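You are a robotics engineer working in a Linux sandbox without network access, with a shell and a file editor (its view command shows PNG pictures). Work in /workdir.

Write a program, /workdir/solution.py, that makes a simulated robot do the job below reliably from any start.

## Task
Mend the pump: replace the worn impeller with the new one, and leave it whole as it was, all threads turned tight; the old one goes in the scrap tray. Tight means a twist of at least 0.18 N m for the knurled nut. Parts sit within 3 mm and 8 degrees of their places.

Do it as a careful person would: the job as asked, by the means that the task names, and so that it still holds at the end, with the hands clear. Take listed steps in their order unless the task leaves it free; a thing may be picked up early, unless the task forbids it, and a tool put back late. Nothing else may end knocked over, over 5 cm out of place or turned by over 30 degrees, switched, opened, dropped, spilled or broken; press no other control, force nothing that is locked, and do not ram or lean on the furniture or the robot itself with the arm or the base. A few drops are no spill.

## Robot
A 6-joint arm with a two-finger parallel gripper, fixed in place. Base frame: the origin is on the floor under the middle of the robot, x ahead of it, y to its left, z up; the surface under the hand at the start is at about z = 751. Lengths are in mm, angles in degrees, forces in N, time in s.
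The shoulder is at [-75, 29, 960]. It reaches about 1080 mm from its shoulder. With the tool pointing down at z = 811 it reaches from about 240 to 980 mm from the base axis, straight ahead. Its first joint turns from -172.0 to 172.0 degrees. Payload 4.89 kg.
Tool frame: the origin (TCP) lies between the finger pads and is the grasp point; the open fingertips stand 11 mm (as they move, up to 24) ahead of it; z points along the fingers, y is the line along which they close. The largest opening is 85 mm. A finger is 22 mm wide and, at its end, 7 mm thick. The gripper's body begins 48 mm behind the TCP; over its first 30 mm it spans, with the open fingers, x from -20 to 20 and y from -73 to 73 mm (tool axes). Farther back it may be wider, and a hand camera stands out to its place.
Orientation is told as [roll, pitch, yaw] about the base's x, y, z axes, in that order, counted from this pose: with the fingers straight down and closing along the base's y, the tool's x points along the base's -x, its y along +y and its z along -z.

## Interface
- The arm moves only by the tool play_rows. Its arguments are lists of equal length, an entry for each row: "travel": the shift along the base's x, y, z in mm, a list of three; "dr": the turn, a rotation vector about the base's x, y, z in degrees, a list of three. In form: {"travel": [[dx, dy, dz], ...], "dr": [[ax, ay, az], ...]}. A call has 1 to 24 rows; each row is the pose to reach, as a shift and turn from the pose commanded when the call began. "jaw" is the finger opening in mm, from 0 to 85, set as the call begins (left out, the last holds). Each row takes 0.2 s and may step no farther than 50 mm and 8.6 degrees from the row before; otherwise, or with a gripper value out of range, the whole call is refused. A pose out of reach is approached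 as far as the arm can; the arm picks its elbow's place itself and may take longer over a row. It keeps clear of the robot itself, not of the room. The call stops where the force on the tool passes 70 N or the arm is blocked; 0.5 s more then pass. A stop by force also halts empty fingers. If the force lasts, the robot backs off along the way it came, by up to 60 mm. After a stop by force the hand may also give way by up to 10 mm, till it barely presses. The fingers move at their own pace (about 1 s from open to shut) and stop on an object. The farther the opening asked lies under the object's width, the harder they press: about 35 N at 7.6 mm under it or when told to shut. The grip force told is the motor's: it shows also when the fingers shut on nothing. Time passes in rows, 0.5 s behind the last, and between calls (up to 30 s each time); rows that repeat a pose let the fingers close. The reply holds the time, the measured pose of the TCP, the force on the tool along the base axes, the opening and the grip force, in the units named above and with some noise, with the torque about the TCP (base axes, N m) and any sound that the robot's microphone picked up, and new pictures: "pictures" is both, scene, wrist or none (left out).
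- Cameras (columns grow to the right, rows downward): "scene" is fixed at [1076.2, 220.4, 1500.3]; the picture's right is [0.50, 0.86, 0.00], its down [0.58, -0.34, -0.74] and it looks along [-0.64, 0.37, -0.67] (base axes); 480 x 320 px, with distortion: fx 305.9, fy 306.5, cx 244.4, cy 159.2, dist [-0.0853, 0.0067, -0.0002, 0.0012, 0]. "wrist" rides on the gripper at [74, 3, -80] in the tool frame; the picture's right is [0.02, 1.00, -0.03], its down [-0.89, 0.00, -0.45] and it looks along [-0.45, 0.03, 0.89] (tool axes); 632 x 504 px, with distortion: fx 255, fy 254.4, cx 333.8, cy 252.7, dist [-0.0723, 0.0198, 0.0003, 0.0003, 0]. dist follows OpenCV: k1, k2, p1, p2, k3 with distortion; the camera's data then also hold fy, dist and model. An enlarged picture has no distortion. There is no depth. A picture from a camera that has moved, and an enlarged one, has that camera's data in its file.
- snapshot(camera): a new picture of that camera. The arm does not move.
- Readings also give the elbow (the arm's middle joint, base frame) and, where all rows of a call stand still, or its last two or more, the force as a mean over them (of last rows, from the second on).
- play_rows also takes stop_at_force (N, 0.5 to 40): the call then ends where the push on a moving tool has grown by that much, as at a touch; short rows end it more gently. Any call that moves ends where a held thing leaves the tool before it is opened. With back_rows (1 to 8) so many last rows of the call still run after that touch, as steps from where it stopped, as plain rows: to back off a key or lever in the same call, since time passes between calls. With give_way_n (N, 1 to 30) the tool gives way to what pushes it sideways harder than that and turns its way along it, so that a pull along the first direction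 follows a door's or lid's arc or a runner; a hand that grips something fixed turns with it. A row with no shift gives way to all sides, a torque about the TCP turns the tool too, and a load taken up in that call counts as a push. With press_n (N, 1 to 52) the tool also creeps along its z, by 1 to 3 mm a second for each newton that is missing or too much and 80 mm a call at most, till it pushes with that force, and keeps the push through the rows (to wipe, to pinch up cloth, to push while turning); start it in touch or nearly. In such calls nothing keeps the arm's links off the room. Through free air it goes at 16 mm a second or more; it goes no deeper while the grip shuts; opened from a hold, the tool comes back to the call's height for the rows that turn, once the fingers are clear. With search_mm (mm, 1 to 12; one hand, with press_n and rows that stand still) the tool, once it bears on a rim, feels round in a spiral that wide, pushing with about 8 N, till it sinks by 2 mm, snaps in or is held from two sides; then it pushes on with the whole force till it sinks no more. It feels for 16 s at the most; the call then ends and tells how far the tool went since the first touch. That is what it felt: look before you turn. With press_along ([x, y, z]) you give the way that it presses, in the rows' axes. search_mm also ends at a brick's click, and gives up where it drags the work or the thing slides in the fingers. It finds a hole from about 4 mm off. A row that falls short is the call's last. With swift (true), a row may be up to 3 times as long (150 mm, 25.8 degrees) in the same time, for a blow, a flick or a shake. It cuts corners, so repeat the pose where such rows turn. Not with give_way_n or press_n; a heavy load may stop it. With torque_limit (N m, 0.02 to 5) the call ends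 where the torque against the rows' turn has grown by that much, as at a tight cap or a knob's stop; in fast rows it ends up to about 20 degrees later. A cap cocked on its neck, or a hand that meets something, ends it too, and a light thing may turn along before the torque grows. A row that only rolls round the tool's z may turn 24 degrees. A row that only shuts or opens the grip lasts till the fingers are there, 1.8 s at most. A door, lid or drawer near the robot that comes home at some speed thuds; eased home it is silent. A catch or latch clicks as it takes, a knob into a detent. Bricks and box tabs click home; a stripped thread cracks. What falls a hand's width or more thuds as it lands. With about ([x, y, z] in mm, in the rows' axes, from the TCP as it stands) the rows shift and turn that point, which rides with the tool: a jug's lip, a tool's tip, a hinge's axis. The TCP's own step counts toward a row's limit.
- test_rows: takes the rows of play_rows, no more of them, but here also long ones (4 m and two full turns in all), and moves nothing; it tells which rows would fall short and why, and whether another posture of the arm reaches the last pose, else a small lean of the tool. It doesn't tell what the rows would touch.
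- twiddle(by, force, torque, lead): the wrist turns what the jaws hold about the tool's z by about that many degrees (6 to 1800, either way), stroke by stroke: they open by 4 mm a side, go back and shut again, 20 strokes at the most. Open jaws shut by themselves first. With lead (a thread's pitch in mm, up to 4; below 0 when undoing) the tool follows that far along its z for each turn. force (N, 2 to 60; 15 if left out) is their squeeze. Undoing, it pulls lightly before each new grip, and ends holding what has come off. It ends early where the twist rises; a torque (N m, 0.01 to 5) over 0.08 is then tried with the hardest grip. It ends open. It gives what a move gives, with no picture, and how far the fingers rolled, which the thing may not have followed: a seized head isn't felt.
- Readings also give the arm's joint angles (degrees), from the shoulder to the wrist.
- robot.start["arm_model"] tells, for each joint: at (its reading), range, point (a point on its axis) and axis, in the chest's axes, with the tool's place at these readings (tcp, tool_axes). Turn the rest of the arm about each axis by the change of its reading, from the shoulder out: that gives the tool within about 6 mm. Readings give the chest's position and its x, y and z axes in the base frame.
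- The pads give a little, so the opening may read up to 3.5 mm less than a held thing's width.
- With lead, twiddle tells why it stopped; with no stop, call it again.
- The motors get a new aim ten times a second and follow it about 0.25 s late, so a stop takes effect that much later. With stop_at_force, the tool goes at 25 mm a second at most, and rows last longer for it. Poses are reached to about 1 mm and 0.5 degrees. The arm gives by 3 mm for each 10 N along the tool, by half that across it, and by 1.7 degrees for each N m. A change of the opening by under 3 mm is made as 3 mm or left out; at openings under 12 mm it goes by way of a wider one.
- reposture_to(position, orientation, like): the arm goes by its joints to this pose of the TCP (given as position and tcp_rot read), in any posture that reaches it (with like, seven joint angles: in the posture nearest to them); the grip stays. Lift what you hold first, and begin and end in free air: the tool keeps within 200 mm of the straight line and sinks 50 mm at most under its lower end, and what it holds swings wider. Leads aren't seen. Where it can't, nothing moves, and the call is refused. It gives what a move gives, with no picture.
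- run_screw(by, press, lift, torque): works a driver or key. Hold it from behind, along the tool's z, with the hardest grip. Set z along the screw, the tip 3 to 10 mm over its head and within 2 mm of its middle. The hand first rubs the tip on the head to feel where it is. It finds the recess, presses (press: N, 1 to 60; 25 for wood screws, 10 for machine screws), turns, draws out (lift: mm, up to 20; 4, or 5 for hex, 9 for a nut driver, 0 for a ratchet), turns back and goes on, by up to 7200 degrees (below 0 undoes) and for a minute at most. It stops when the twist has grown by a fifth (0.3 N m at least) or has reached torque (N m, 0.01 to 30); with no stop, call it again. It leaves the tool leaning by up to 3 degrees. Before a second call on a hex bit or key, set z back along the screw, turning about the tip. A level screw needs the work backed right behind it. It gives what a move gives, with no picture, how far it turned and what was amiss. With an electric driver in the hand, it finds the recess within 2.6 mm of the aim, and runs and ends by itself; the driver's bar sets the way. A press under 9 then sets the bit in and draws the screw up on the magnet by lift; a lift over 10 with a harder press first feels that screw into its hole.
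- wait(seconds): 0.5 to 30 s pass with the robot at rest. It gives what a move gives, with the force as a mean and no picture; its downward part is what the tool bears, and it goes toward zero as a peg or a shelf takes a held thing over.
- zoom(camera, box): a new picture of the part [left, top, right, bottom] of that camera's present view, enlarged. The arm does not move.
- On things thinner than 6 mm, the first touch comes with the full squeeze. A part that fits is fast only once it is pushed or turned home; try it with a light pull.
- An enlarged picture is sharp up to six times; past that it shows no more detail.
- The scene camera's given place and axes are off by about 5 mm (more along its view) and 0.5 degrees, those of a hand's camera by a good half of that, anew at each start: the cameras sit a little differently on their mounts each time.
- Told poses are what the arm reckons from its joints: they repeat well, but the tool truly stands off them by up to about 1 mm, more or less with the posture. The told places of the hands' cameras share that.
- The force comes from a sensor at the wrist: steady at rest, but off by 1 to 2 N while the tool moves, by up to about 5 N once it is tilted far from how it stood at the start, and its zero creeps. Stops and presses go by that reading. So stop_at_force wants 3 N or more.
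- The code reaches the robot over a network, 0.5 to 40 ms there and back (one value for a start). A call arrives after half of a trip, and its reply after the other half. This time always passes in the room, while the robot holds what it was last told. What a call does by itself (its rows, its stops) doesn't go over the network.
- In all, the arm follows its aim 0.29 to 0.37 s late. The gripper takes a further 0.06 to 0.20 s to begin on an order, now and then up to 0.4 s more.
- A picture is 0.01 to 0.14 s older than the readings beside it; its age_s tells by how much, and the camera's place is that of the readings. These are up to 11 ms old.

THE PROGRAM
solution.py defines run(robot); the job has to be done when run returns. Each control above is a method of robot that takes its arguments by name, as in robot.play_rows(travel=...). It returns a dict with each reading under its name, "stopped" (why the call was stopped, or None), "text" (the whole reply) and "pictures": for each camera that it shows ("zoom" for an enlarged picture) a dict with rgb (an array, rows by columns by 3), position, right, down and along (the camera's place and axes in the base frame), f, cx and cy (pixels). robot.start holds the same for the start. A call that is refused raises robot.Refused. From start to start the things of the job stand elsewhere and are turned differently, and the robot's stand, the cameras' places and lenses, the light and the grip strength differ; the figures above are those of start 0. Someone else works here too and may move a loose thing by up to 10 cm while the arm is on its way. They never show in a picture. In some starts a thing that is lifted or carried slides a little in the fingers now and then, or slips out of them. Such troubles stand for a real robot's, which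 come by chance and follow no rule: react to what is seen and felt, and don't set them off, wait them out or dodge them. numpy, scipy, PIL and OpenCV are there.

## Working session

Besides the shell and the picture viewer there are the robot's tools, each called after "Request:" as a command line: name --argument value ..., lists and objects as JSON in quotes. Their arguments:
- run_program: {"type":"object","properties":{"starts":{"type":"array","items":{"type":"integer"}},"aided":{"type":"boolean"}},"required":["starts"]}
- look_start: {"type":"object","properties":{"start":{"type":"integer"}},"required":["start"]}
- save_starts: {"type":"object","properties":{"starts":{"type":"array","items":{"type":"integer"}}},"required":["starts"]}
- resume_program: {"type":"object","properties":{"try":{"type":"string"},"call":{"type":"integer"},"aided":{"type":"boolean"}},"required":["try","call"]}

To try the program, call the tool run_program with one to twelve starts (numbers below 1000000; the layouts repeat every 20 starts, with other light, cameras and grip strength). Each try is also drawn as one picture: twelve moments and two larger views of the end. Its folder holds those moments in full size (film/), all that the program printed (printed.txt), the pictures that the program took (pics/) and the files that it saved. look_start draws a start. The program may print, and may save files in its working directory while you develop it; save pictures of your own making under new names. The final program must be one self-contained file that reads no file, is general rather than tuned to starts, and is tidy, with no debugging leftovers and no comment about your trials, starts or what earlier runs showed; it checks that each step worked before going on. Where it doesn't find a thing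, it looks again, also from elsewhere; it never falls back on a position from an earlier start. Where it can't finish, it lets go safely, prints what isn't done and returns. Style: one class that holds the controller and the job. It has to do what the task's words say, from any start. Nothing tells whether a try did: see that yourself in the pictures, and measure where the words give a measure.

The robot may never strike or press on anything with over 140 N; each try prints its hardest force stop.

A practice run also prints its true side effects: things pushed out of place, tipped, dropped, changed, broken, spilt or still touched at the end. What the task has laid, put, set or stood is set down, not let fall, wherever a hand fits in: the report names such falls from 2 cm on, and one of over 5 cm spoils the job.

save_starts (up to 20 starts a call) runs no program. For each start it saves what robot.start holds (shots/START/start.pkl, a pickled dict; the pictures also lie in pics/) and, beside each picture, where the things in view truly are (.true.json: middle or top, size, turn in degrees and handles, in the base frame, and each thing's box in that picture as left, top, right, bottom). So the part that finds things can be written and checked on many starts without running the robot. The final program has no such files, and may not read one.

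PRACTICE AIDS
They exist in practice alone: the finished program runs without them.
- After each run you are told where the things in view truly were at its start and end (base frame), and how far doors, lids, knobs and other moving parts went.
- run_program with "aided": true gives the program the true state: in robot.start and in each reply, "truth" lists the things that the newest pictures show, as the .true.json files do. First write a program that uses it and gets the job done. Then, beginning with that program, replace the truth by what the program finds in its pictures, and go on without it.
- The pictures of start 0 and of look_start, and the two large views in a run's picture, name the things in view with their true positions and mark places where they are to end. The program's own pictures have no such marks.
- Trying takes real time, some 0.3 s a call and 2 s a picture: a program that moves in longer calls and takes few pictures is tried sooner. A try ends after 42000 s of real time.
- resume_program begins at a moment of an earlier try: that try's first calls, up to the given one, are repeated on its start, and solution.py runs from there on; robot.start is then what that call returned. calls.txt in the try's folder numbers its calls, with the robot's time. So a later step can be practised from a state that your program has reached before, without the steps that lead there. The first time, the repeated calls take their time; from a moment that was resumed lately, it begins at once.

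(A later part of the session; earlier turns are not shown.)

```bash
cd /workdir && ls runs/010_start0 runs/010_start0/pics | head -30 && grep -n "slipped" runs/010_start*/log.txt; grep -n -B45 -A12 -m1 "slipped" runs/010_start0/log.txt | cut -c1-260
```

```text
runs/010_start0:
calls.txt
film
film.png
log.txt
pics
printed.txt
rec.pkl
solution.py

runs/010_start0/pics:
000_scene.json
000_scene.png
000_wrist.json
000_wrist.png
001_scene.json
001_scene.png
007_wrist.json
007_wrist.png
009_zoom.json
009_zoom.png
013_zoom.json
013_zoom.png
017_zoom.json
017_zoom.png
022_zoom.json
022_zoom.png
027_zoom.json
027_zoom.png
030_zoom.json
runs/010_start0/log.txt:237:! unscrew the second nut slipped out of the fingers
runs/010_start17/log.txt:148:! set_down the first nut slipped out of the fingers
runs/010_start17/log.txt:936:! sight_pump the first nut slipped out of the fingers
runs/010_start17/log.txt:937:! put_on_stud the first nut slipped out of the fingers
runs/010_start8/log.txt:455:! fetch the new impeller slipped out of the fingers
192-  c134 t 179.8 1 [ 0.4  0.2 -0.3] [ 0.   0.1 -0. ]  -> [521.8, 594.7, 902.3] [0.1, 0.0, -118.0] j 159.9 F [-0.2, 0.5, 0.5] Tz 0.0 gap 36.9 0.1 
193-  c135 t 181.2 1 [0. 0. 0.] [0. 0. 0.] {'jaw': 0} -> [521.3, 595.4, 902.5] [0.0, 0.0, -117.9] j 159.9 F [-2.0, 2.3, 0.3] Tz 0.0 gap 25.6 34.6 
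194-  c136 t 184.6 14 [-0.  -0.   0.9] [ -0.   -0.  319.9]  -> [521.6, 595.5, 903.3] [0.1, -0.1, -158.1] j -159.9 F [-0.2, 0.5, 0.5] Tz -0.01 gap 25.6 34.8 
195-  c137 t 185.8 1 [0. 0. 0.] [0. 0. 0.] {'jaw': 37.608915796564304} -> [521.6, 595.5, 903.3] [0.1, -0.1, -158.1] j -159.9 F [-0.1, -0.2, 0.5] Tz -0.01 gap 37.6 0.0 
196-  c138 t 189.2 14 [-0. -0. -0.] [  -0.3   -0.7 -319.9]  -> [521.9, 595.4, 903.8] [-0.2, 0.2, -118.0] j 159.9 F [0.0, 0.3, 0.6] Tz 0.0 gap 37.6 0.0 
197-  c139 t 190.0 1 [-0.5 -0.2 -0.2] [-0.3 -0.1 -0. ]  -> [521.4, 594.6, 903.7] [0.3, 0.1, -117.9] j 159.9 F [-0.8, 0.4, 1.1] Tz -0.03 gap 37.6 0.1 
198-  c140 t 190.8 1 [-0.   0.6 -0.1] [ 0.1  0.3 -0.1]  -> [521.0, 595.7, 903.6] [-0.2, -0.4, -118.4] j 160.4 F [-0.5, 0.3, 0.0] Tz -0.01 gap 37.6 0.0 
199-  c141 t 191.6 1 [ 0.4 -0.5 -0. ] [ 0.3 -0.4  0.4]  -> [521.5, 595.3, 903.7] [-0.2, 0.2, -117.9] j 159.8 F [-0.3, 0.7, 0.6] Tz 0.02 gap 37.6 0.0 
200-  c142 t 192.9 1 [0. 0. 0.] [0. 0. 0.] {'jaw': 0} -> [521.5, 595.4, 902.9] [0.2, 0.1, -117.9] j 159.9 F [-2.3, 0.8, 0.8] Tz 0.0 gap 25.6 34.6 
201-  c143 t 196.3 14 [-0.   0.   0.9] [ -1.2   0.  319.9]  -> [521.6, 595.3, 903.9] [0.0, 0.2, -158.0] j -160.1 F [0.1, 0.9, 0.2] Tz -0.03 gap 25.6 34.6 
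202-  c144 t 197.5 1 [0. 0. 0.] [0. 0. 0.] {'jaw': 37.608915796564304} -> [521.5, 595.3, 903.9] [0.0, 0.1, -158.0] j -160.1 F [0.0, 0.5, -0.1] Tz 0.01 gap 37.6 0.0 
203-  c145 t 200.9 14 [ 0.  0. -0.] [   0.5    0.2 -320.1]  -> [521.8, 595.5, 904.3] [0.1, 0.0, -118.3] j 160.3 F [-0.4, 0.1, 0.3] Tz 0.0 gap 37.6 0.1 
204-  c146 t 201.7 1 [-0.4 -0.3  0.2] [0.  0.1 0. ]  -> [521.3, 594.5, 904.1] [0.1, 0.0, -118.1] j 160.0 F [-0.4, 0.1, 0.4] Tz -0.01 gap 37.6 0.0 
205-  c147 t 202.5 1 [0.1 0.7 0.4] [ 0.   0.1 -0.2]  -> [520.9, 595.9, 904.5] [0.1, 0.0, -118.1] j 160.1 F [-0.5, 0.2, 0.2] Tz -0.01 gap 37.6 0.2 
206-  c148 t 203.3 1 [ 0.5 -0.7 -0. ] [ 0.   0.1 -0.2]  -> [521.4, 594.6, 904.4] [-0.4, 0.1, -118.6] j 160.4 F [-0.5, 0.2, 0.8] Tz -0.02 gap 37.6 0.0 
207-  c149 t 204.7 1 [0. 0. 0.] [0. 0. 0.] {'jaw': 0} -> [521.3, 594.6, 904.5] [-0.5, 0.1, -118.6] j 160.4 F [-0.7, 0.5, 0.7] Tz -0.01 gap 25.6 35.1 
208-  c150 t 208.1 14 [ 0.  -0.   0.9] [  2.2  -1.8 320.4]  -> [521.2, 594.8, 905.1] [-0.1, -0.1, -157.9] j -160.1 F [-3.1, 1.0, 0.4] Tz -0.02 gap 25.3 34.7 
209-  c151 t 209.3 1 [0. 0. 0.] [0. 0. 0.] {'jaw': 37.608915796564304} -> [522.1, 594.6, 905.8] [-0.1, -0.1, -157.9] j -160.2 F [-0.2, 0.2, 0.7] Tz -0.01 gap 37.2 0.0 
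210-  c152 t 212.7 14 [-0.  0. -0.] [  -0.7    0.3 -320.2]  -> [522.1, 594.7, 906.2] [-0.1, -0.1, -118.2] j 160.1 F [-0.2, 0.5, 0.4] Tz -0.01 gap 37.2 0.0 
211-  c153 t 213.5 1 [-0.7  0.5 -0.8] [ 0.  -0.1  0. ]  -> [521.2, 595.4, 905.0] [-0.1, -0.1, -118.0] j 160.0 F [-0.3, 0.3, 0.6] Tz 0.01 gap 37.2 0.0 
212-  c154 t 214.3 1 [ 0.2 -0.2  0.4] [ 0.  -0.1 -0.2]  -> [521.2, 595.4, 905.0] [-0.1, -0.1, -118.5] j 160.5 F [-0.3, 0.1, 0.6] Tz -0.01 gap 37.2 0.1 
213-  c155 t 215.1 1 [ 0.2 -0.2  0.4] [ 0.  -0.1  0.3]  -> [521.8, 594.9, 905.9] [-0.1, 0.4, -118.0] j 159.8 F [-0.1, 0.4, 0.6] Tz 0.0 gap 37.2 0.1 
214-  c156 t 216.3 1 [0. 0. 0.] [0. 0. 0.] {'jaw': 0} -> [521.5, 595.0, 905.9] [-0.1, 0.4, -118.0] j 159.8 F [-0.9, 0.7, 0.6] Tz -0.02 gap 24.9 34.2 
215-  c157 t 219.7 14 [-0.  -0.   0.9] [ -0.6  -2.2 319.8]  -> [521.7, 595.0, 906.6] [-0.1, -0.1, -158.5] j -159.6 F [-0.5, 0.7, 0.5] Tz -0.02 gap 23.9 33.9 
216-  c158 t 220.8 1 [0. 0. 0.] [0. 0. 0.] {'jaw': 37.608915796564304} -> [521.7, 595.0, 906.6] [-0.1, 0.0, -158.5] j -159.6 F [-0.4, 0.6, 0.4] Tz 0.0 gap 38.0 0.1 
217-  c159 t 224.2 14 [-0.  0. -0.] [  -0.2    0.5 -319.6]  -> [521.8, 595.2, 906.9] [-0.1, 0.1, -118.1] j 160.0 F [-0.5, 0.5, 0.3] Tz -0.01 gap 38.0 0.1 
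218-  c160 t 225.0 1 [-0.4 -0.  -0.6] [-0.1 -0.  -0. ]  -> [521.7, 595.1, 906.5] [-0.1, 0.1, -117.9] j 159.8 F [-0.3, 0.3, 0.3] Tz -0.01 gap 38.0 0.2 
219-  c161 t 226.2 1 [0. 0. 0.] [0. 0. 0.] {'jaw': 0} -> [521.5, 595.0, 905.6] [-0.1, 0.1, -117.9] j 159.8 F [-0.3, 0.1, 0.6] Tz -0.01 gap 23.9 35.1 
220-  c162 t 229.7 14 [ 0.  -0.   0.9] [  0.2  -0.8 319.8]  -> [521.5, 595.1, 906.5] [0.0, -0.1, -158.0] j -160.0 F [-0.6, 0.4, 0.9] Tz -0.04 gap 23.9 35.3 
221-  c163 t 230.9 1 [0. 0. 0.] [0. 0. 0.] {'jaw': 37.608915796564304} -> [521.5, 595.1, 906.5] [0.0, -0.1, -158.0] j -160.0 F [-0.6, 0.3, 0.9] Tz -0.01 gap 38.0 0.0 
222-  c164 t 234.3 14 [-0. -0. -0.] [  -0.5   -0.2 -320. ]  -> [521.2, 595.4, 906.6] [-0.1, 0.0, -118.1] j 160.0 F [0.2, 0.5, 0.7] Tz -0.02 gap 38.0 0.2 
223-  c165 t 235.1 1 [ 0.2 -0.2  0.6] [-0.  -0.1  0. ]  -> [521.1, 595.3, 907.4] [-0.1, 0.0, -118.1] j 160.0 F [0.2, 0.4, 0.5] Tz -0.01 gap 38.0 0.0 
224-  c166 t 236.5 1 [0. 0. 0.] [0. 0. 0.] {'jaw': 0} -> [521.5, 595.1, 907.5] [-0.1, 0.0, -118.1] j 160.0 F [1.3, -0.4, 0.4] Tz -0.02 gap 23.9 34.9 
225-  c167 t 239.9 14 [ 0.  -0.   0.9] [  0.5  -0.3 320. ]  -> [521.7, 594.8, 908.6] [0.1, 0.0, -158.3] j -159.7 F [-0.2, 0.1, 0.4] Tz -0.02 gap 23.9 35.1 
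226-  c168 t 241.1 1 [0. 0. 0.] [0. 0. 0.] {'jaw': 37.608915796564304} -> [521.7, 594.8, 908.6] [0.1, 0.0, -157.8] j -160.2 F [-0.3, 0.5, 0.4] Tz -0.01 gap 38.0 0.0 
227-  c169 t 244.5 14 [ 0. -0. -0.] [   0.2   -0.5 -320.2]  -> [521.3, 594.8, 908.7] [0.0, -0.3, -118.3] j 160.3 F [-0.3, 0.4, 0.8] Tz -0.02 gap 38.0 0.1 
228-  c170 t 245.3 1 [ 0.1  0.4 -0.7] [ 0.3 -0.1 -0. ]  -> [521.6, 594.9, 907.6] [-0.1, 0.3, -118.4] j 160.3 F [-0.1, 0.6, 0.5] Tz -0.01 gap 38.0 0.1 
229-  c171 t 246.1 1 [-0.2  0.3  0.4] [-0.3  0.1  0.1]  -> [521.0, 595.4, 908.4] [-0.1, 0.2, -118.4] j 160.4 F [-0.1, 0.5, 0.3] Tz 0.0 gap 38.0 0.0 
230-  c172 t 246.8 1 [ 0.4 -0.2 -0.4] [-0.2  0.   0.1]  -> [521.5, 594.7, 907.6] [-0.1, -0.3, -117.9] j 159.8 F [-0.6, 0.1, 0.4] Tz 0.0 gap 38.0 0.1 
231-  c173 t 248.0 1 [0. 0. 0.] [0. 0. 0.] {'jaw': 0} -> [521.9, 595.8, 907.7] [0.3, -0.3, -117.9] j 160.0 F [-1.1, 0.8, 0.3] Tz -0.01 gap 23.9 34.4 
232-  c174 t 251.4 14 [-0.   0.   0.9] [ -0.7   2.3 320. ]  -> [522.2, 595.0, 908.2] [0.4, 0.0, -158.0] j -159.9 F [-0.4, 0.3, 0.6] Tz -0.01 gap 23.9 35.1 
233-> comes_free
234-  c175 t 253.0 5 [0. 0. 5.] [0. 0. 0.] {'stop_at_force': 4} -> [521.9, 595.0, 913.2] [0.4, 0.0, -158.2] j -159.8 F [-0.2, 0.6, -0.4] Tz 0.0 gap 23.9 34.8 
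235-< comes_free True
236-  c176 t 255.1 6 [ 0.  0. 16.] [0. 0. 0.]  -> [521.9, 595.1, 930.0] [0.4, 0.0, -158.2] j -159.8 F [-0.1, 0.3, 0.4] Tz 0.0 gap 0.0 16.0 stopped in row 6: the held thing left the tool; the commanded pose is now the measured one
237:! unscrew the second nut slipped out of the fingers
238-> back_off
239-  c177 t 256.1 1 [0. 0. 0.] [0. 0. 0.] {'jaw': 14.0} -> [522.0, 595.1, 930.0] [0.4, 0.0, -158.2] j -159.8 F [0.0, 0.3, 0.5] Tz -0.01 gap 14.1 0.1 
240-  c178 t 257.1 2 [ 0.   0.  17.2] [0. 0. 0.]  -> [521.9, 595.2, 947.4] [0.4, 0.0, -158.2] j -159.8 F [-0.8, 0.2, 0.4] Tz -0.01 gap 14.1 0.1 
241-> fetch second nut
242-> find second nut
243-  c179 t 258.5 1 [0. 0. 0.] [0. 0. 0.] {'jaw': 49.608915796564304} -> [521.9, 595.2, 947.5] [0.4, 0.0, -158.2] j -159.8 F [-0.6, 0.1, 0.5] Tz -0.02 gap 50.0 0.1 
244-  c180 t 259.9 1 [0. 0. 0.] [0. 0. 0.] {'jaw': 85.0} -> [521.9, 595.2, 947.5] [0.4, 0.0, -158.2] j -159.8 F [-0.7, 0.0, 0.2] Tz -0.01 gap 84.7 0.0 
245-  c181 t 261.9 7 [ 0. -0. -0.] [   0.4   -1.  -159.8]  -> [522.1, 595.2, 947.4] [-0.4, 0.1, 41.9] j 0.2 F [-0.3, 0.2, -0.2] Tz -0.02 gap 84.7 0.1 
246-  c182 t 262.9 2 [21.3 20.1 39.8] [0.4 0.2 0.1]  -> [543.2, 615.3, 987.2] [-0.4, 0.2, 41.9] j 0.2 F [-0.3, -0.2, 0.2] Tz -0.01 gap 84.7 0.1 
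247-  c183 t 263.7 1 [0. 0. 0.] [0. 0. 0.]  -> [543.1, 615.2, 987.1] [-0.4, 0.2, 41.9] j 0.2 F [-0.5, 0.0, 0.2] Tz -0.01 gap 84.7 0.0 
248-  c184 snapshot pic 20 
249-> sight second nut 
```

View /workdir/runs/010_start3/film.png

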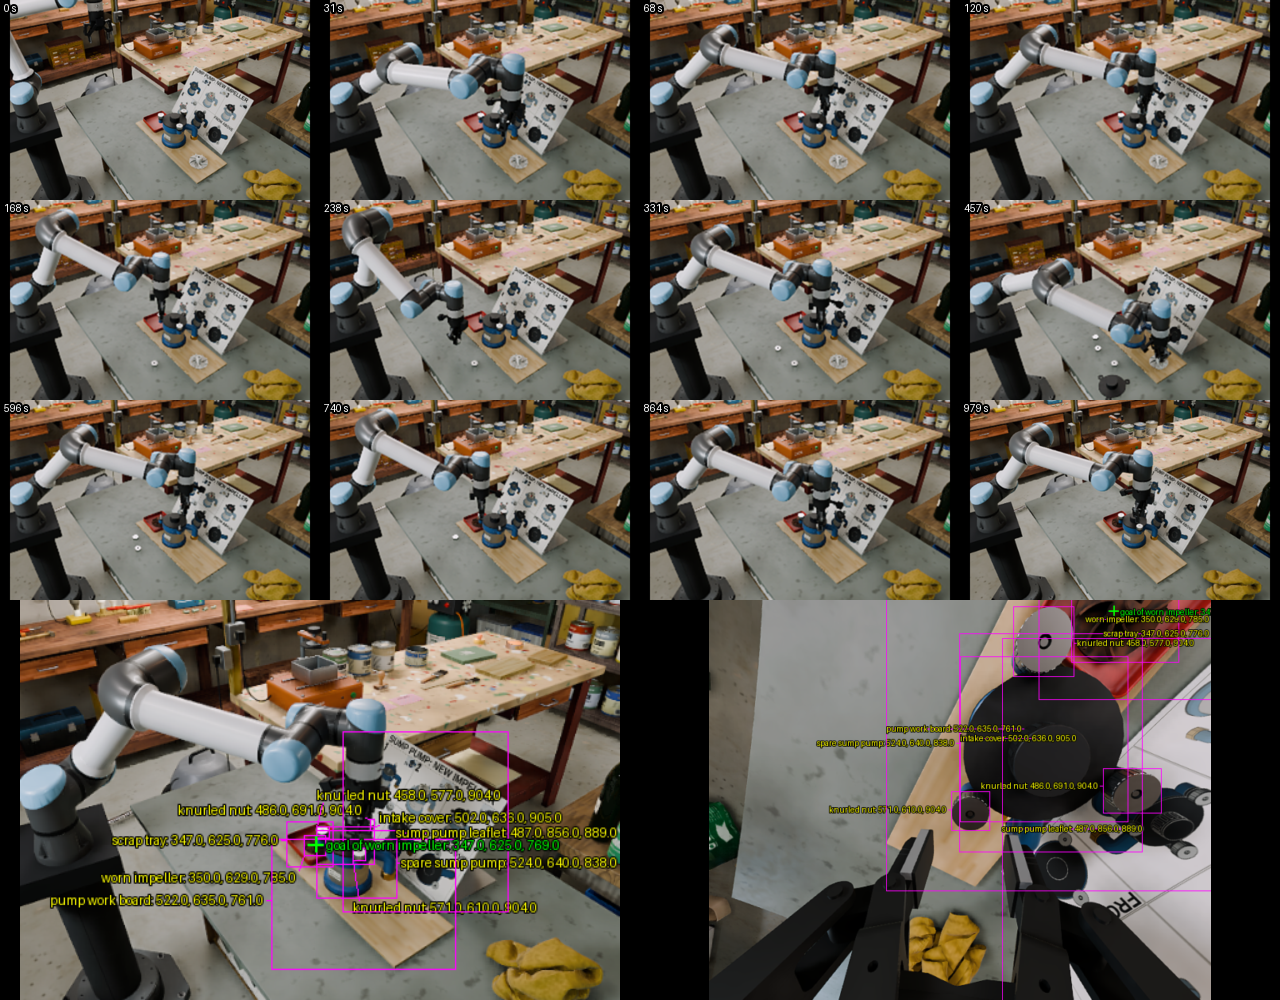

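```bash
cd /workdir && sed -n 128,185p runs/010_start17/log.txt | cut -c1-230; echo; sed -n 440,500p runs/010_start8/log.txt | cut -c1-230
```

```text
  c90 t 123.6 1 [-0.5  0.2  0.3] [-0.1  0.1 -0. ]  -> [665.1, 593.6, 910.3] [0.0, 0.1, -124.4] j 159.8 F [0.2, -0.5, 0.1] Tz 0.01 gap 38.0 0.1 
  c91 t 124.5 1 [-0.4  0.1  0.2] [-0.1  0.1 -0.2]  -> [664.5, 594.5, 911.2] [-0.1, -0.4, -124.9] j 160.4 F [0.4, -0.5, -0.7] Tz 0.01 gap 38.0 0.0 
  c92 t 125.3 1 [ 0.2 -0.8 -0.7] [ 0.3 -0.3  0.3]  -> [664.5, 592.8, 910.2] [0.0, 0.1, -124.4] j 159.7 F [-0.2, -0.4, -0.4] Tz 0.0 gap 38.0 0.0 
  c93 t 126.6 1 [0. 0. 0.] [0. 0. 0.] {'jaw': 0} -> [664.3, 592.9, 910.3] [-0.1, 0.1, -124.4] j 159.7 F [-0.5, 0.1, 0.0] Tz 0.02 gap 24.0 38.6 
  c94 t 130.1 14 [ 0.  -0.   0.9] [  0.1  -0.8 319.7]  -> [664.2, 593.3, 910.8] [-0.3, 0.2, -165.0] j -159.6 F [0.3, -0.8, 0.2] Tz 0.01 gap 24.0 38.8 
  c95 t 131.1 1 [0. 0. 0.] [0. 0. 0.] {'jaw': 37.72854882844514} -> [664.3, 593.3, 910.8] [-0.3, 0.2, -165.0] j -159.7 F [0.4, -0.9, 0.1] Tz 0.01 gap 38.0 0.1 
  c96 t 134.6 14 [ 0.  0. -0.] [   0.6    1.9 -319.7]  -> [664.2, 593.1, 910.9] [0.0, 0.0, -124.8] j 160.1 F [0.2, -0.3, 0.0] Tz 0.0 gap 38.0 0.0 
  c97 t 135.5 1 [0.5 0.6 0.5] [0. 0. 0.]  -> [665.0, 593.8, 910.9] [0.0, 0.0, -124.6] j 160.0 F [0.0, -0.1, -0.5] Tz 0.0 gap 38.0 0.0 
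  c98 t 136.4 1 [-0.3 -0.1  0.5] [ 0.   0.  -0.2]  -> [664.8, 593.8, 912.1] [0.0, 0.0, -124.6] j 160.0 F [0.2, -0.4, -0.6] Tz 0.0 gap 38.0 0.1 
  c99 t 137.2 1 [-0.1 -0.1 -0.7] [ 0.   0.  -0.2]  -> [664.9, 593.7, 910.8] [0.0, 0.0, -125.1] j 160.5 F [0.1, -0.7, -0.4] Tz 0.0 gap 38.0 0.1 
  c100 t 138.5 1 [0. 0. 0.] [0. 0. 0.] {'jaw': 0} -> [664.9, 593.7, 910.8] [0.0, 0.0, -125.2] j 160.5 F [0.4, -0.3, -0.3] Tz 0.0 gap 24.0 38.8 
  c101 t 142.0 14 [-0.  -0.   0.9] [ -0.   -0.  320.5]  -> [664.9, 593.5, 912.0] [0.1, 0.5, -164.5] j -160.0 F [0.2, -0.7, -0.4] Tz 0.0 gap 24.0 38.6 
> comes_free
  c102 t 143.7 5 [0. 0. 5.] [0. 0. 0.] {'stop_at_force': 4} -> [664.6, 593.3, 916.8] [0.2, 0.5, -164.6] j -160.0 F [0.4, -0.5, -0.8] Tz -0.01 gap 24.0 38.6 
< comes_free True
  c103 t 145.5 6 [ 0.  0. 16.] [0. 0. 0.]  -> [665.0, 593.2, 933.2] [0.2, 0.5, -164.6] j -160.0 F [0.1, -0.8, -1.1] Tz -0.01 gap 24.0 38.3 
> set_down  753.8382745144029
  c104 t 146.4 1 [ 0.   0.  18.1] [0. 0. 0.]  -> [663.8, 593.6, 950.6] [0.2, 0.5, -164.6] j -159.9 F [0.0, -0.6, -0.7] Tz 0.0 gap 24.0 38.3 
  c105 t 148.6 7 [ 0. -0. -0.] [   1.5   -0.2 -158. ]  -> [664.3, 593.4, 951.6] [-0.5, -0.8, 37.8] j -2.3 F [0.6, -0.5, -1.0] Tz 0.0 gap 24.0 38.8 
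  c106 t 150.8 7 [   9.4 -244.8   -0.3] [ -0.1   1.4 -17.3]  -> [673.7, 348.2, 951.0] [0.1, 0.6, 20.0] j -1.4 F [0.2, -0.7, -0.3] Tz -0.01 gap 0.0 16.1 heard: thud | stopped in row 7: the held thing left the tool; the commanded po
! set_down the first nut slipped out of the fingers
> back_off
  c107 t 152.1 1 [0. 0. 0.] [0. 0. 0.] {'jaw': 14.0} -> [673.7, 348.4, 951.0] [0.1, 0.6, 20.1] j -1.4 F [0.1, -0.8, -0.2] Tz 0.0 gap 14.0 0.0 
  c108 t 152.9 1 [0.  0.  0.3] [0. 0. 0.]  -> [673.7, 348.4, 951.0] [0.1, 0.6, 20.1] j -1.4 F [-0.1, -0.4, -0.1] Tz -0.01 gap 14.0 0.1 
> fetch first nut
> find first nut
  c109 t 154.4 1 [0. 0. 0.] [0. 0. 0.] {'jaw': 49.72854882844514} -> [673.7, 348.4, 951.0] [0.1, 0.6, 20.1] j -1.4 F [0.1, -0.4, 0.0] Tz -0.01 gap 50.0 0.1 
  c110 t 155.9 1 [0. 0. 0.] [0. 0. 0.] {'jaw': 85.0} -> [673.7, 348.4, 951.0] [0.1, 0.6, 20.1] j -1.4 F [-0.1, -0.6, 0.0] Tz -0.01 gap 84.8 0.0 
  c111 t 157.2 3 [28.6  9.2 40.3] [ 0.1 -0.6 -1.5]  -> [702.2, 357.7, 992.0] [-0.3, 0.0, 18.6] j 0.1 F [-0.2, -0.6, -0.6] Tz -0.01 gap 84.8 0.3 
  c112 t 158.0 1 [0. 0. 0.] [0. 0. 0.]  -> [702.0, 357.7, 991.8] [-0.3, 0.0, 18.7] j 0.1 F [-0.3, -0.7, -0.5] Tz -0.01 gap 84.8 0.1 
  c113 snapshot pic 16 
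> sight first nut 
  c114 t 159.0 1 [0. 0. 0.] [0. 0. 0.]  -> [702.0, 357.7, 991.8] [-0.3, 0.0, 18.7] j 0.1 F [-0.2, -0.7, -0.8] Tz -0.01 gap 84.8 0.3 
  c115 zoom pic 17 [275, 102, 381, 186]
    fit pic 17 n 100 [673.02 344.36 764.16] yaw -0.0 tilt 0.6 share 0.64 0.0s
< sight first nut [673.02 344.36 764.16] yaw -0.0 tilt 0.6 ERR [-1.99  0.28 10.27] yaw 0.0 tilt 0
> grasp first nut
  c116 t 160.6 1 [0. 0. 0.] [0. 0. 0.] {'jaw': 41.72854882844514} -> [702.0, 357.7, 991.8] [-0.3, 0.0, 18.7] j 0.1 F [-0.4, -0.6, -0.8] Tz -0.01 gap 41.5 0.1 
  c117 t 161.7 2 [-29.  -13.3 -40.5] [ 0.3  0.1 -3.7]  -> [672.8, 344.3, 951.0] [0.5, -0.2, 14.8] j 3.3 F [0.5, -0.4, -0.3] Tz 0.0 gap 41.5 0.0 
  c118 t 163.3 5 [   0.2    0.1 -124.2] [-0.5  0.1  0.2]  -> [673.2, 344.4, 827.0] [-0.3, 0.2, 14.8] j 3.6 F [0.4, -0.3, 0.8] Tz 0.0 gap 41.5 0.0 
> sight first nut 
  c119 t 164.2 1 [0. 0. 0.] [0. 0. 0.]  -> [673.3, 344.2, 827.2] [-0.3, 0.2, 14.9] j 3.5 F [0.6, -0.4, 0.4] Tz 0.0 gap 41.5 0.1 
  c120 zoom pic 18 [275, 208, 395, 304]
    fit pic 18 n 100 [673.79 344.01 755.68] yaw 0.0 tilt 0.8 share 0.89 0.0s
< sight first nut [673.79 344.01 755.68] yaw 0.0 tilt 0.8 ERR [-1.09  0.    1.8 ] yaw 0.0 tilt 0
  c121 t 165.6 3 [  0.5  -0.2 -27.7] [ 0.3 -0.1  0.1]  -> [673.5, 344.3, 799.3] [0.0, -0.2, 15.4] j 3.0 F [0.5, -0.8, 0.4] Tz 0.01 gap 41.5 0.0 
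  c122 t 166.4 1 [ 0.3 -0.3  0.2] [-0.1  0.2 -0.4]  -> [674.3, 343.5, 799.0] [0.0, -0.2, 14.9] j 3.4 F [0.4, -0.9, 0.2] Tz 0.01 gap 41.5 0.0 
  c123 t 167.3 1 [-0.5  0.5  0.5] [-0.1  0.2  0.1]  -> [673.6, 344.2, 799.9] [0.2, 0.5, 14.9] j 3.4 F [0.1, -0.7, 0.0] Tz -0.01 gap 41.5 0.1 
  c124 t 169.0 5 [  0.2  -0.2 -16.6] [-0.1 -0.5  0.1] {'stop_at_force': 5} -> [673.8, 344.3, 783.5] [0.1, -0.1, 14.9] j 3.4 F [0.8, -0.8, 0.2] Tz 0.0 gap 41.5 0.1 
  c125 t 170.4 1 [0. 0. 0.] [0. 0. 0.] {'jaw': 0} -> [673.8, 344.3, 783.6] [0.1, -0.1, 14.9] j 3.4 F [0.6, -0.8, 0.4] Tz 0.01 gap 24.0 38.6 
  c126 t 171.7 3 [ 0.  0. 25.] [0. 0. 0.]  -> [673.6, 344.3, 808.3] [0.1, -0.1, 14.9] j 3.4 F [0.0, -0.7, -0.9] Tz -0.01 gap 24.0 39.5 
> check_hold
> sight first nut 
  c127 t 172.6 1 [0. 0. 0.] [0. 0. 0.]  -> [673.7, 344.3, 808.1] [0.1, -0.1, 14.9] j 3.4 F [0.1, -0.8, -0.9] Tz -0.01 gap 24.0 38.8 
  c128 zoom pic 19 [268, 244, 400, 349]
    fit pic 19 n 100 [674.15 344.73 779.14] yaw 0.0 tilt 0.1 share 0.85 0.0s
< sight first nut [674.15 344.73 779.14] yaw 0.0 tilt 0.1 ERR [0.15 0.72 0.25] yaw -0.0 tilt 0
< check_hold slid 1.35 in_hand [-0.49  0.25 28.96] yaw -165.1 tilt 179.9

  c304 zoom pic 38 [252, 153, 388, 261]
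    fit pic 38 n 200 [798.13 503.45 762.32] yaw 84.2 tilt 0.1 share 0.79 0.0s
< sight new impeller [798.13 503.45 762.32] yaw 84.2 tilt 0.1 ERR [0.11 0.43 1.89] yaw 0.2 tilt 0
> grasp new impeller
  c305 t 441.5 1 [0. 0. 0.] [0. 0. 0.] {'jaw': 38.43295987712973} -> [778.8, 487.2, 962.4] [-0.2, 0.2, 25.9] j -0.6 F [-1.0, -0.9, 0.1] Tz 0.02 gap 38.8 0.1 
  c306 t 443.5 6 [  19.3   16.3 -128.2] [ 0.3 -0.1 13.3]  -> [798.2, 503.6, 834.4] [0.3, -0.2, 39.0] j -13.4 F [-0.8, -1.1, 0.1] Tz 0.0 gap 38.8 0.0 
> sight new impeller 
  c307 t 444.3 1 [0. 0. 0.] [0. 0. 0.]  -> [798.2, 503.6, 834.4] [0.3, -0.2, 38.9] j -13.3 F [-0.8, -0.5, -0.3] Tz 0.0 gap 38.8 0.0 
  c308 zoom pic 39 [195, 150, 430, 338]
    fit pic 39 n 200 [798.3  503.45 762.12] yaw 84.2 tilt 0.2 share 0.77 0.0s
< sight new impeller [798.3  503.45 762.12] yaw 84.2 tilt 0.2 ERR [0.27 0.4  1.69] yaw 0.2 tilt 0
  c309 t 445.4 2 [  0.1  -0.2 -13.3] [-0.4 -0.   0.3]  -> [798.1, 503.6, 820.8] [-0.4, 0.1, 39.4] j -13.6 F [0.1, -0.4, 0.4] Tz 0.01 gap 38.8 0.0 
  c310 t 447.2 6 [  0.2  -0.2 -21.8] [ 0.4  0.2 -0.2] {'stop_at_force': 5} -> [798.1, 503.7, 799.0] [0.1, 0.3, 39.4] j -13.8 F [-0.8, -0.5, -0.5] Tz 0.02 gap 38.8 0.0 
  c311 t 448.7 1 [0. 0. 0.] [0. 0. 0.] {'jaw': 0} -> [798.1, 503.7, 799.2] [0.1, 0.3, 38.9] j -13.3 F [-0.8, -0.7, 0.0] Tz 0.01 gap 22.8 37.1 
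  c312 t 449.9 3 [ 0.  0. 25.] [0. 0. 0.]  -> [798.2, 503.4, 824.5] [0.1, 0.3, 38.9] j -13.3 F [0.1, -1.4, -0.3] Tz -0.01 gap 0.0 17.4 stopped in row 3: the held thing left the tool; the commanded pose is now the measured one
! fetch the new impeller slipped out of the fingers
> back_off
  c313 t 451.2 1 [0. 0. 0.] [0. 0. 0.] {'jaw': 14.0} -> [798.2, 503.4, 824.5] [0.1, 0.3, 38.9] j -13.3 F [0.0, -1.1, -0.6] Tz -0.01 gap 14.1 0.1 
  c314 t 454.8 15 [-22.3 -15.2 137.8] [0. 0. 0.]  -> [775.6, 488.2, 961.7] [0.1, 0.2, 38.9] j -13.5 F [0.4, -0.8, -0.4] Tz 0.0 gap 14.1 0.2 
> fetch new impeller
> find new impeller
  c315 t 456.2 1 [0. 0. 0.] [0. 0. 0.] {'jaw': 46.43295987712973} -> [775.7, 488.4, 962.8] [0.1, 0.2, 38.9] j -13.5 F [-0.1, -0.9, -0.3] Tz -0.01 gap 46.7 0.0 
  c316 t 457.6 1 [0. 0. 0.] [0. 0. 0.] {'jaw': 85.0} -> [775.7, 488.5, 962.7] [0.1, 0.2, 38.9] j -13.5 F [0.1, -0.9, -0.2] Tz -0.01 gap 84.7 0.1 
  c317 t 458.6 2 [ -7.5 -10.9  39.6] [  0.   -0.2 -13.3]  -> [768.5, 476.8, 1001.5] [0.1, 0.1, 25.6] j -0.8 F [-0.4, -0.7, -0.5] Tz 0.0 gap 84.7 0.1 
  c318 t 459.5 1 [0. 0. 0.] [0. 0. 0.]  -> [768.5, 476.9, 1001.5] [0.1, 0.1, 25.7] j -0.8 F [-0.7, -1.1, -0.1] Tz 0.0 gap 84.7 0.0 
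  c319 snapshot pic 40 
> sight new impeller 
  c320 t 460.8 1 [0. 0. 0.] [0. 0. 0.]  -> [768.5, 476.9, 1001.5] [0.1, 0.1, 25.7] j -0.8 F [-0.5, -1.5, -0.2] Tz 0.0 gap 84.7 0.1 
  c321 zoom pic 41 [266, 161, 379, 251]
    fit pic 41 n 200 [797.91 503.38 763.19] yaw 84.3 tilt 0.0 share 0.80 0.0s
< sight new impeller [797.91 503.38 763.19] yaw 84.3 tilt 0.0 ERR [-0.08  0.38  2.77] yaw 0.3 tilt 0
> grasp new impeller
  c322 t 462.3 1 [0. 0. 0.] [0. 0. 0.] {'jaw': 38.43295987712973} -> [768.5, 476.9, 1001.5] [0.1, 0.1, 25.7] j -0.8 F [-0.6, -1.3, 0.0] Tz 0.01 gap 38.8 0.0 
  c323 t 463.4 2 [  9.6  13.  -39.2] [-0.  -0.1 13.6]  -> [778.1, 490.3, 962.9] [-0.4, 0.0, 39.3] j -13.7 F [-0.7, -1.1, 0.0] Tz 0.01 gap 38.8 0.0 
  c324 t 465.2 6 [  19.8   13.1 -127.8] [ 0.3  0.3 -0. ]  -> [797.7, 503.5, 834.9] [0.1, 0.1, 39.2] j -13.6 F [-0.1, -0.8, 0.5] Tz 0.01 gap 38.8 0.1 
> sight new impeller 
  c325 t 466.0 1 [0. 0. 0.] [0. 0. 0.]  -> [797.4, 503.7, 834.9] [0.1, 0.1, 39.2] j -13.6 F [-0.5, -0.9, 0.4] Tz 0.02 gap 38.8 0.0 
  c326 zoom pic 42 [195, 152, 430, 339]
    fit pic 42 n 200 [798.19 503.38 762.1 ] yaw 84.3 tilt 0.2 share 0.77 0.0s
< sight new impeller [798.19 503.38 762.1 ] yaw 84.3 tilt 0.2 ERR [0.17 0.34 1.67] yaw 0.3 tilt 0
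  c327 t 467.1 2 [  0.8  -0.3 -13.9] [-0.  -0.1  0.1]  -> [798.3, 503.4, 821.1] [0.1, 0.1, 39.2] j -13.6 F [-1.4, -0.4, 0.2] Tz -0.01 gap 38.8 0.0 
  c328 t 468.9 6 [ -0.1  -0.  -22.1] [-0.  -0.1  0.1] {'stop_at_force': 5} -> [798.2, 503.4, 798.4] [0.3, -0.3, 39.2] j -13.7 F [-1.0, -1.1, 0.0] Tz 0.01 gap 38.8 0.1 
  c329 t 469.7 1 [-0.  -0.   0.6] [-0.4  0.   0.1]  -> [798.4, 503.7, 799.6] [-0.4, 0.0, 39.3] j -13.5 F [-0.1, -1.4, 0.0] Tz 0.03 gap 38.8 0.1 
  c330 t 470.6 1 [-0.2 -0.3 -0.6] [0.3 0.3 0. ]  -> [798.0, 503.6, 798.7] [0.1, 0.1, 39.3] j -13.6 F [-0.8, -1.3, 0.5] Tz 0.0 gap 38.8 0.1 
  c331 t 472.0 1 [0. 0. 0.] [0. 0. 0.] {'jaw': 0} -> [798.0, 503.6, 798.8] [0.1, 0.1, 39.3] j -13.6 F [-0.7, -1.3, 0.8] Tz 0.01 gap 22.8 36.6 
  c332 t 473.2 3 [ 0.  0. 25.] [0. 0. 0.]  -> [798.5, 503.2, 823.9] [0.1, 0.2, 39.2] j -13.6 F [-0.1, -0.9, -0.6] Tz -0.03 gap 22.8 37.2 
> check_hold
> sight new impeller 
  c333 t 474.0 1 [0. 0. 0.] [0. 0. 0.]  -> [798.5, 503.4, 823.9] [0.1, 0.1, 39.3] j -13.6 F [-0.3, -0.9, -0.7] Tz -0.03 gap 22.8 36.8 
  c334 zoom pic 43 [175, 171, 450, 390]
    fit pic 43 n 200 [798.53 503.28 787.02] yaw 84.2 tilt 0.3 share 0.64 0.0s
< sight new impeller [798.53 503.28 787.02] yaw 84.2 tilt 0.3 ERR [-0.53  0.21  1.59] yaw 0.2 tilt 0
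< check_hold slid 0.26 in_hand [-0.01 -0.18 36.88] yaw 135.1 tilt 179.6
> sight_pump
  c335 t 475.7 5 [-22.3 -15.2 138.4] [0. 0. 0.]  -> [776.0, 487.7, 961.8] [0.1, 0.2, 39.2] j -13.9 F [-0.3, -0.4, -0.5] Tz -0.02 gap 22.8 36.6 
  c336 t 478.0 8 [-146.8  126.8   10.5] [ 0.  -0.2 -1.2]  -> [629.3, 614.9, 972.8] [0.1, -0.4, 38.3] j -0.3 F [-0.5, -1.7, 0.1] Tz -0.01 gap 22.8 37.0 
  c337 t 478.8 1 [0. 0. 0.] [0. 0. 0.]  -> [629.3, 614.9, 972.7] [0.1, -0.4, 38.3] j -0.3 F [-0.4, -1.7, 0.3] Tz -0.01 gap 22.8 37.3 
  c338 zoom pic 44 [95, 0, 537, 352]
    fit pic 44 n 290 [582.04 577.68 881.38] yaw -10.3 tilt 0.0 share 0.73 0.0s
< sight_pump [582.04 577.68 881.38] yaw -10.3 tilt 0.0 lifts [7.  6.9 7. ]
> line_up  43.51000521501097 
```

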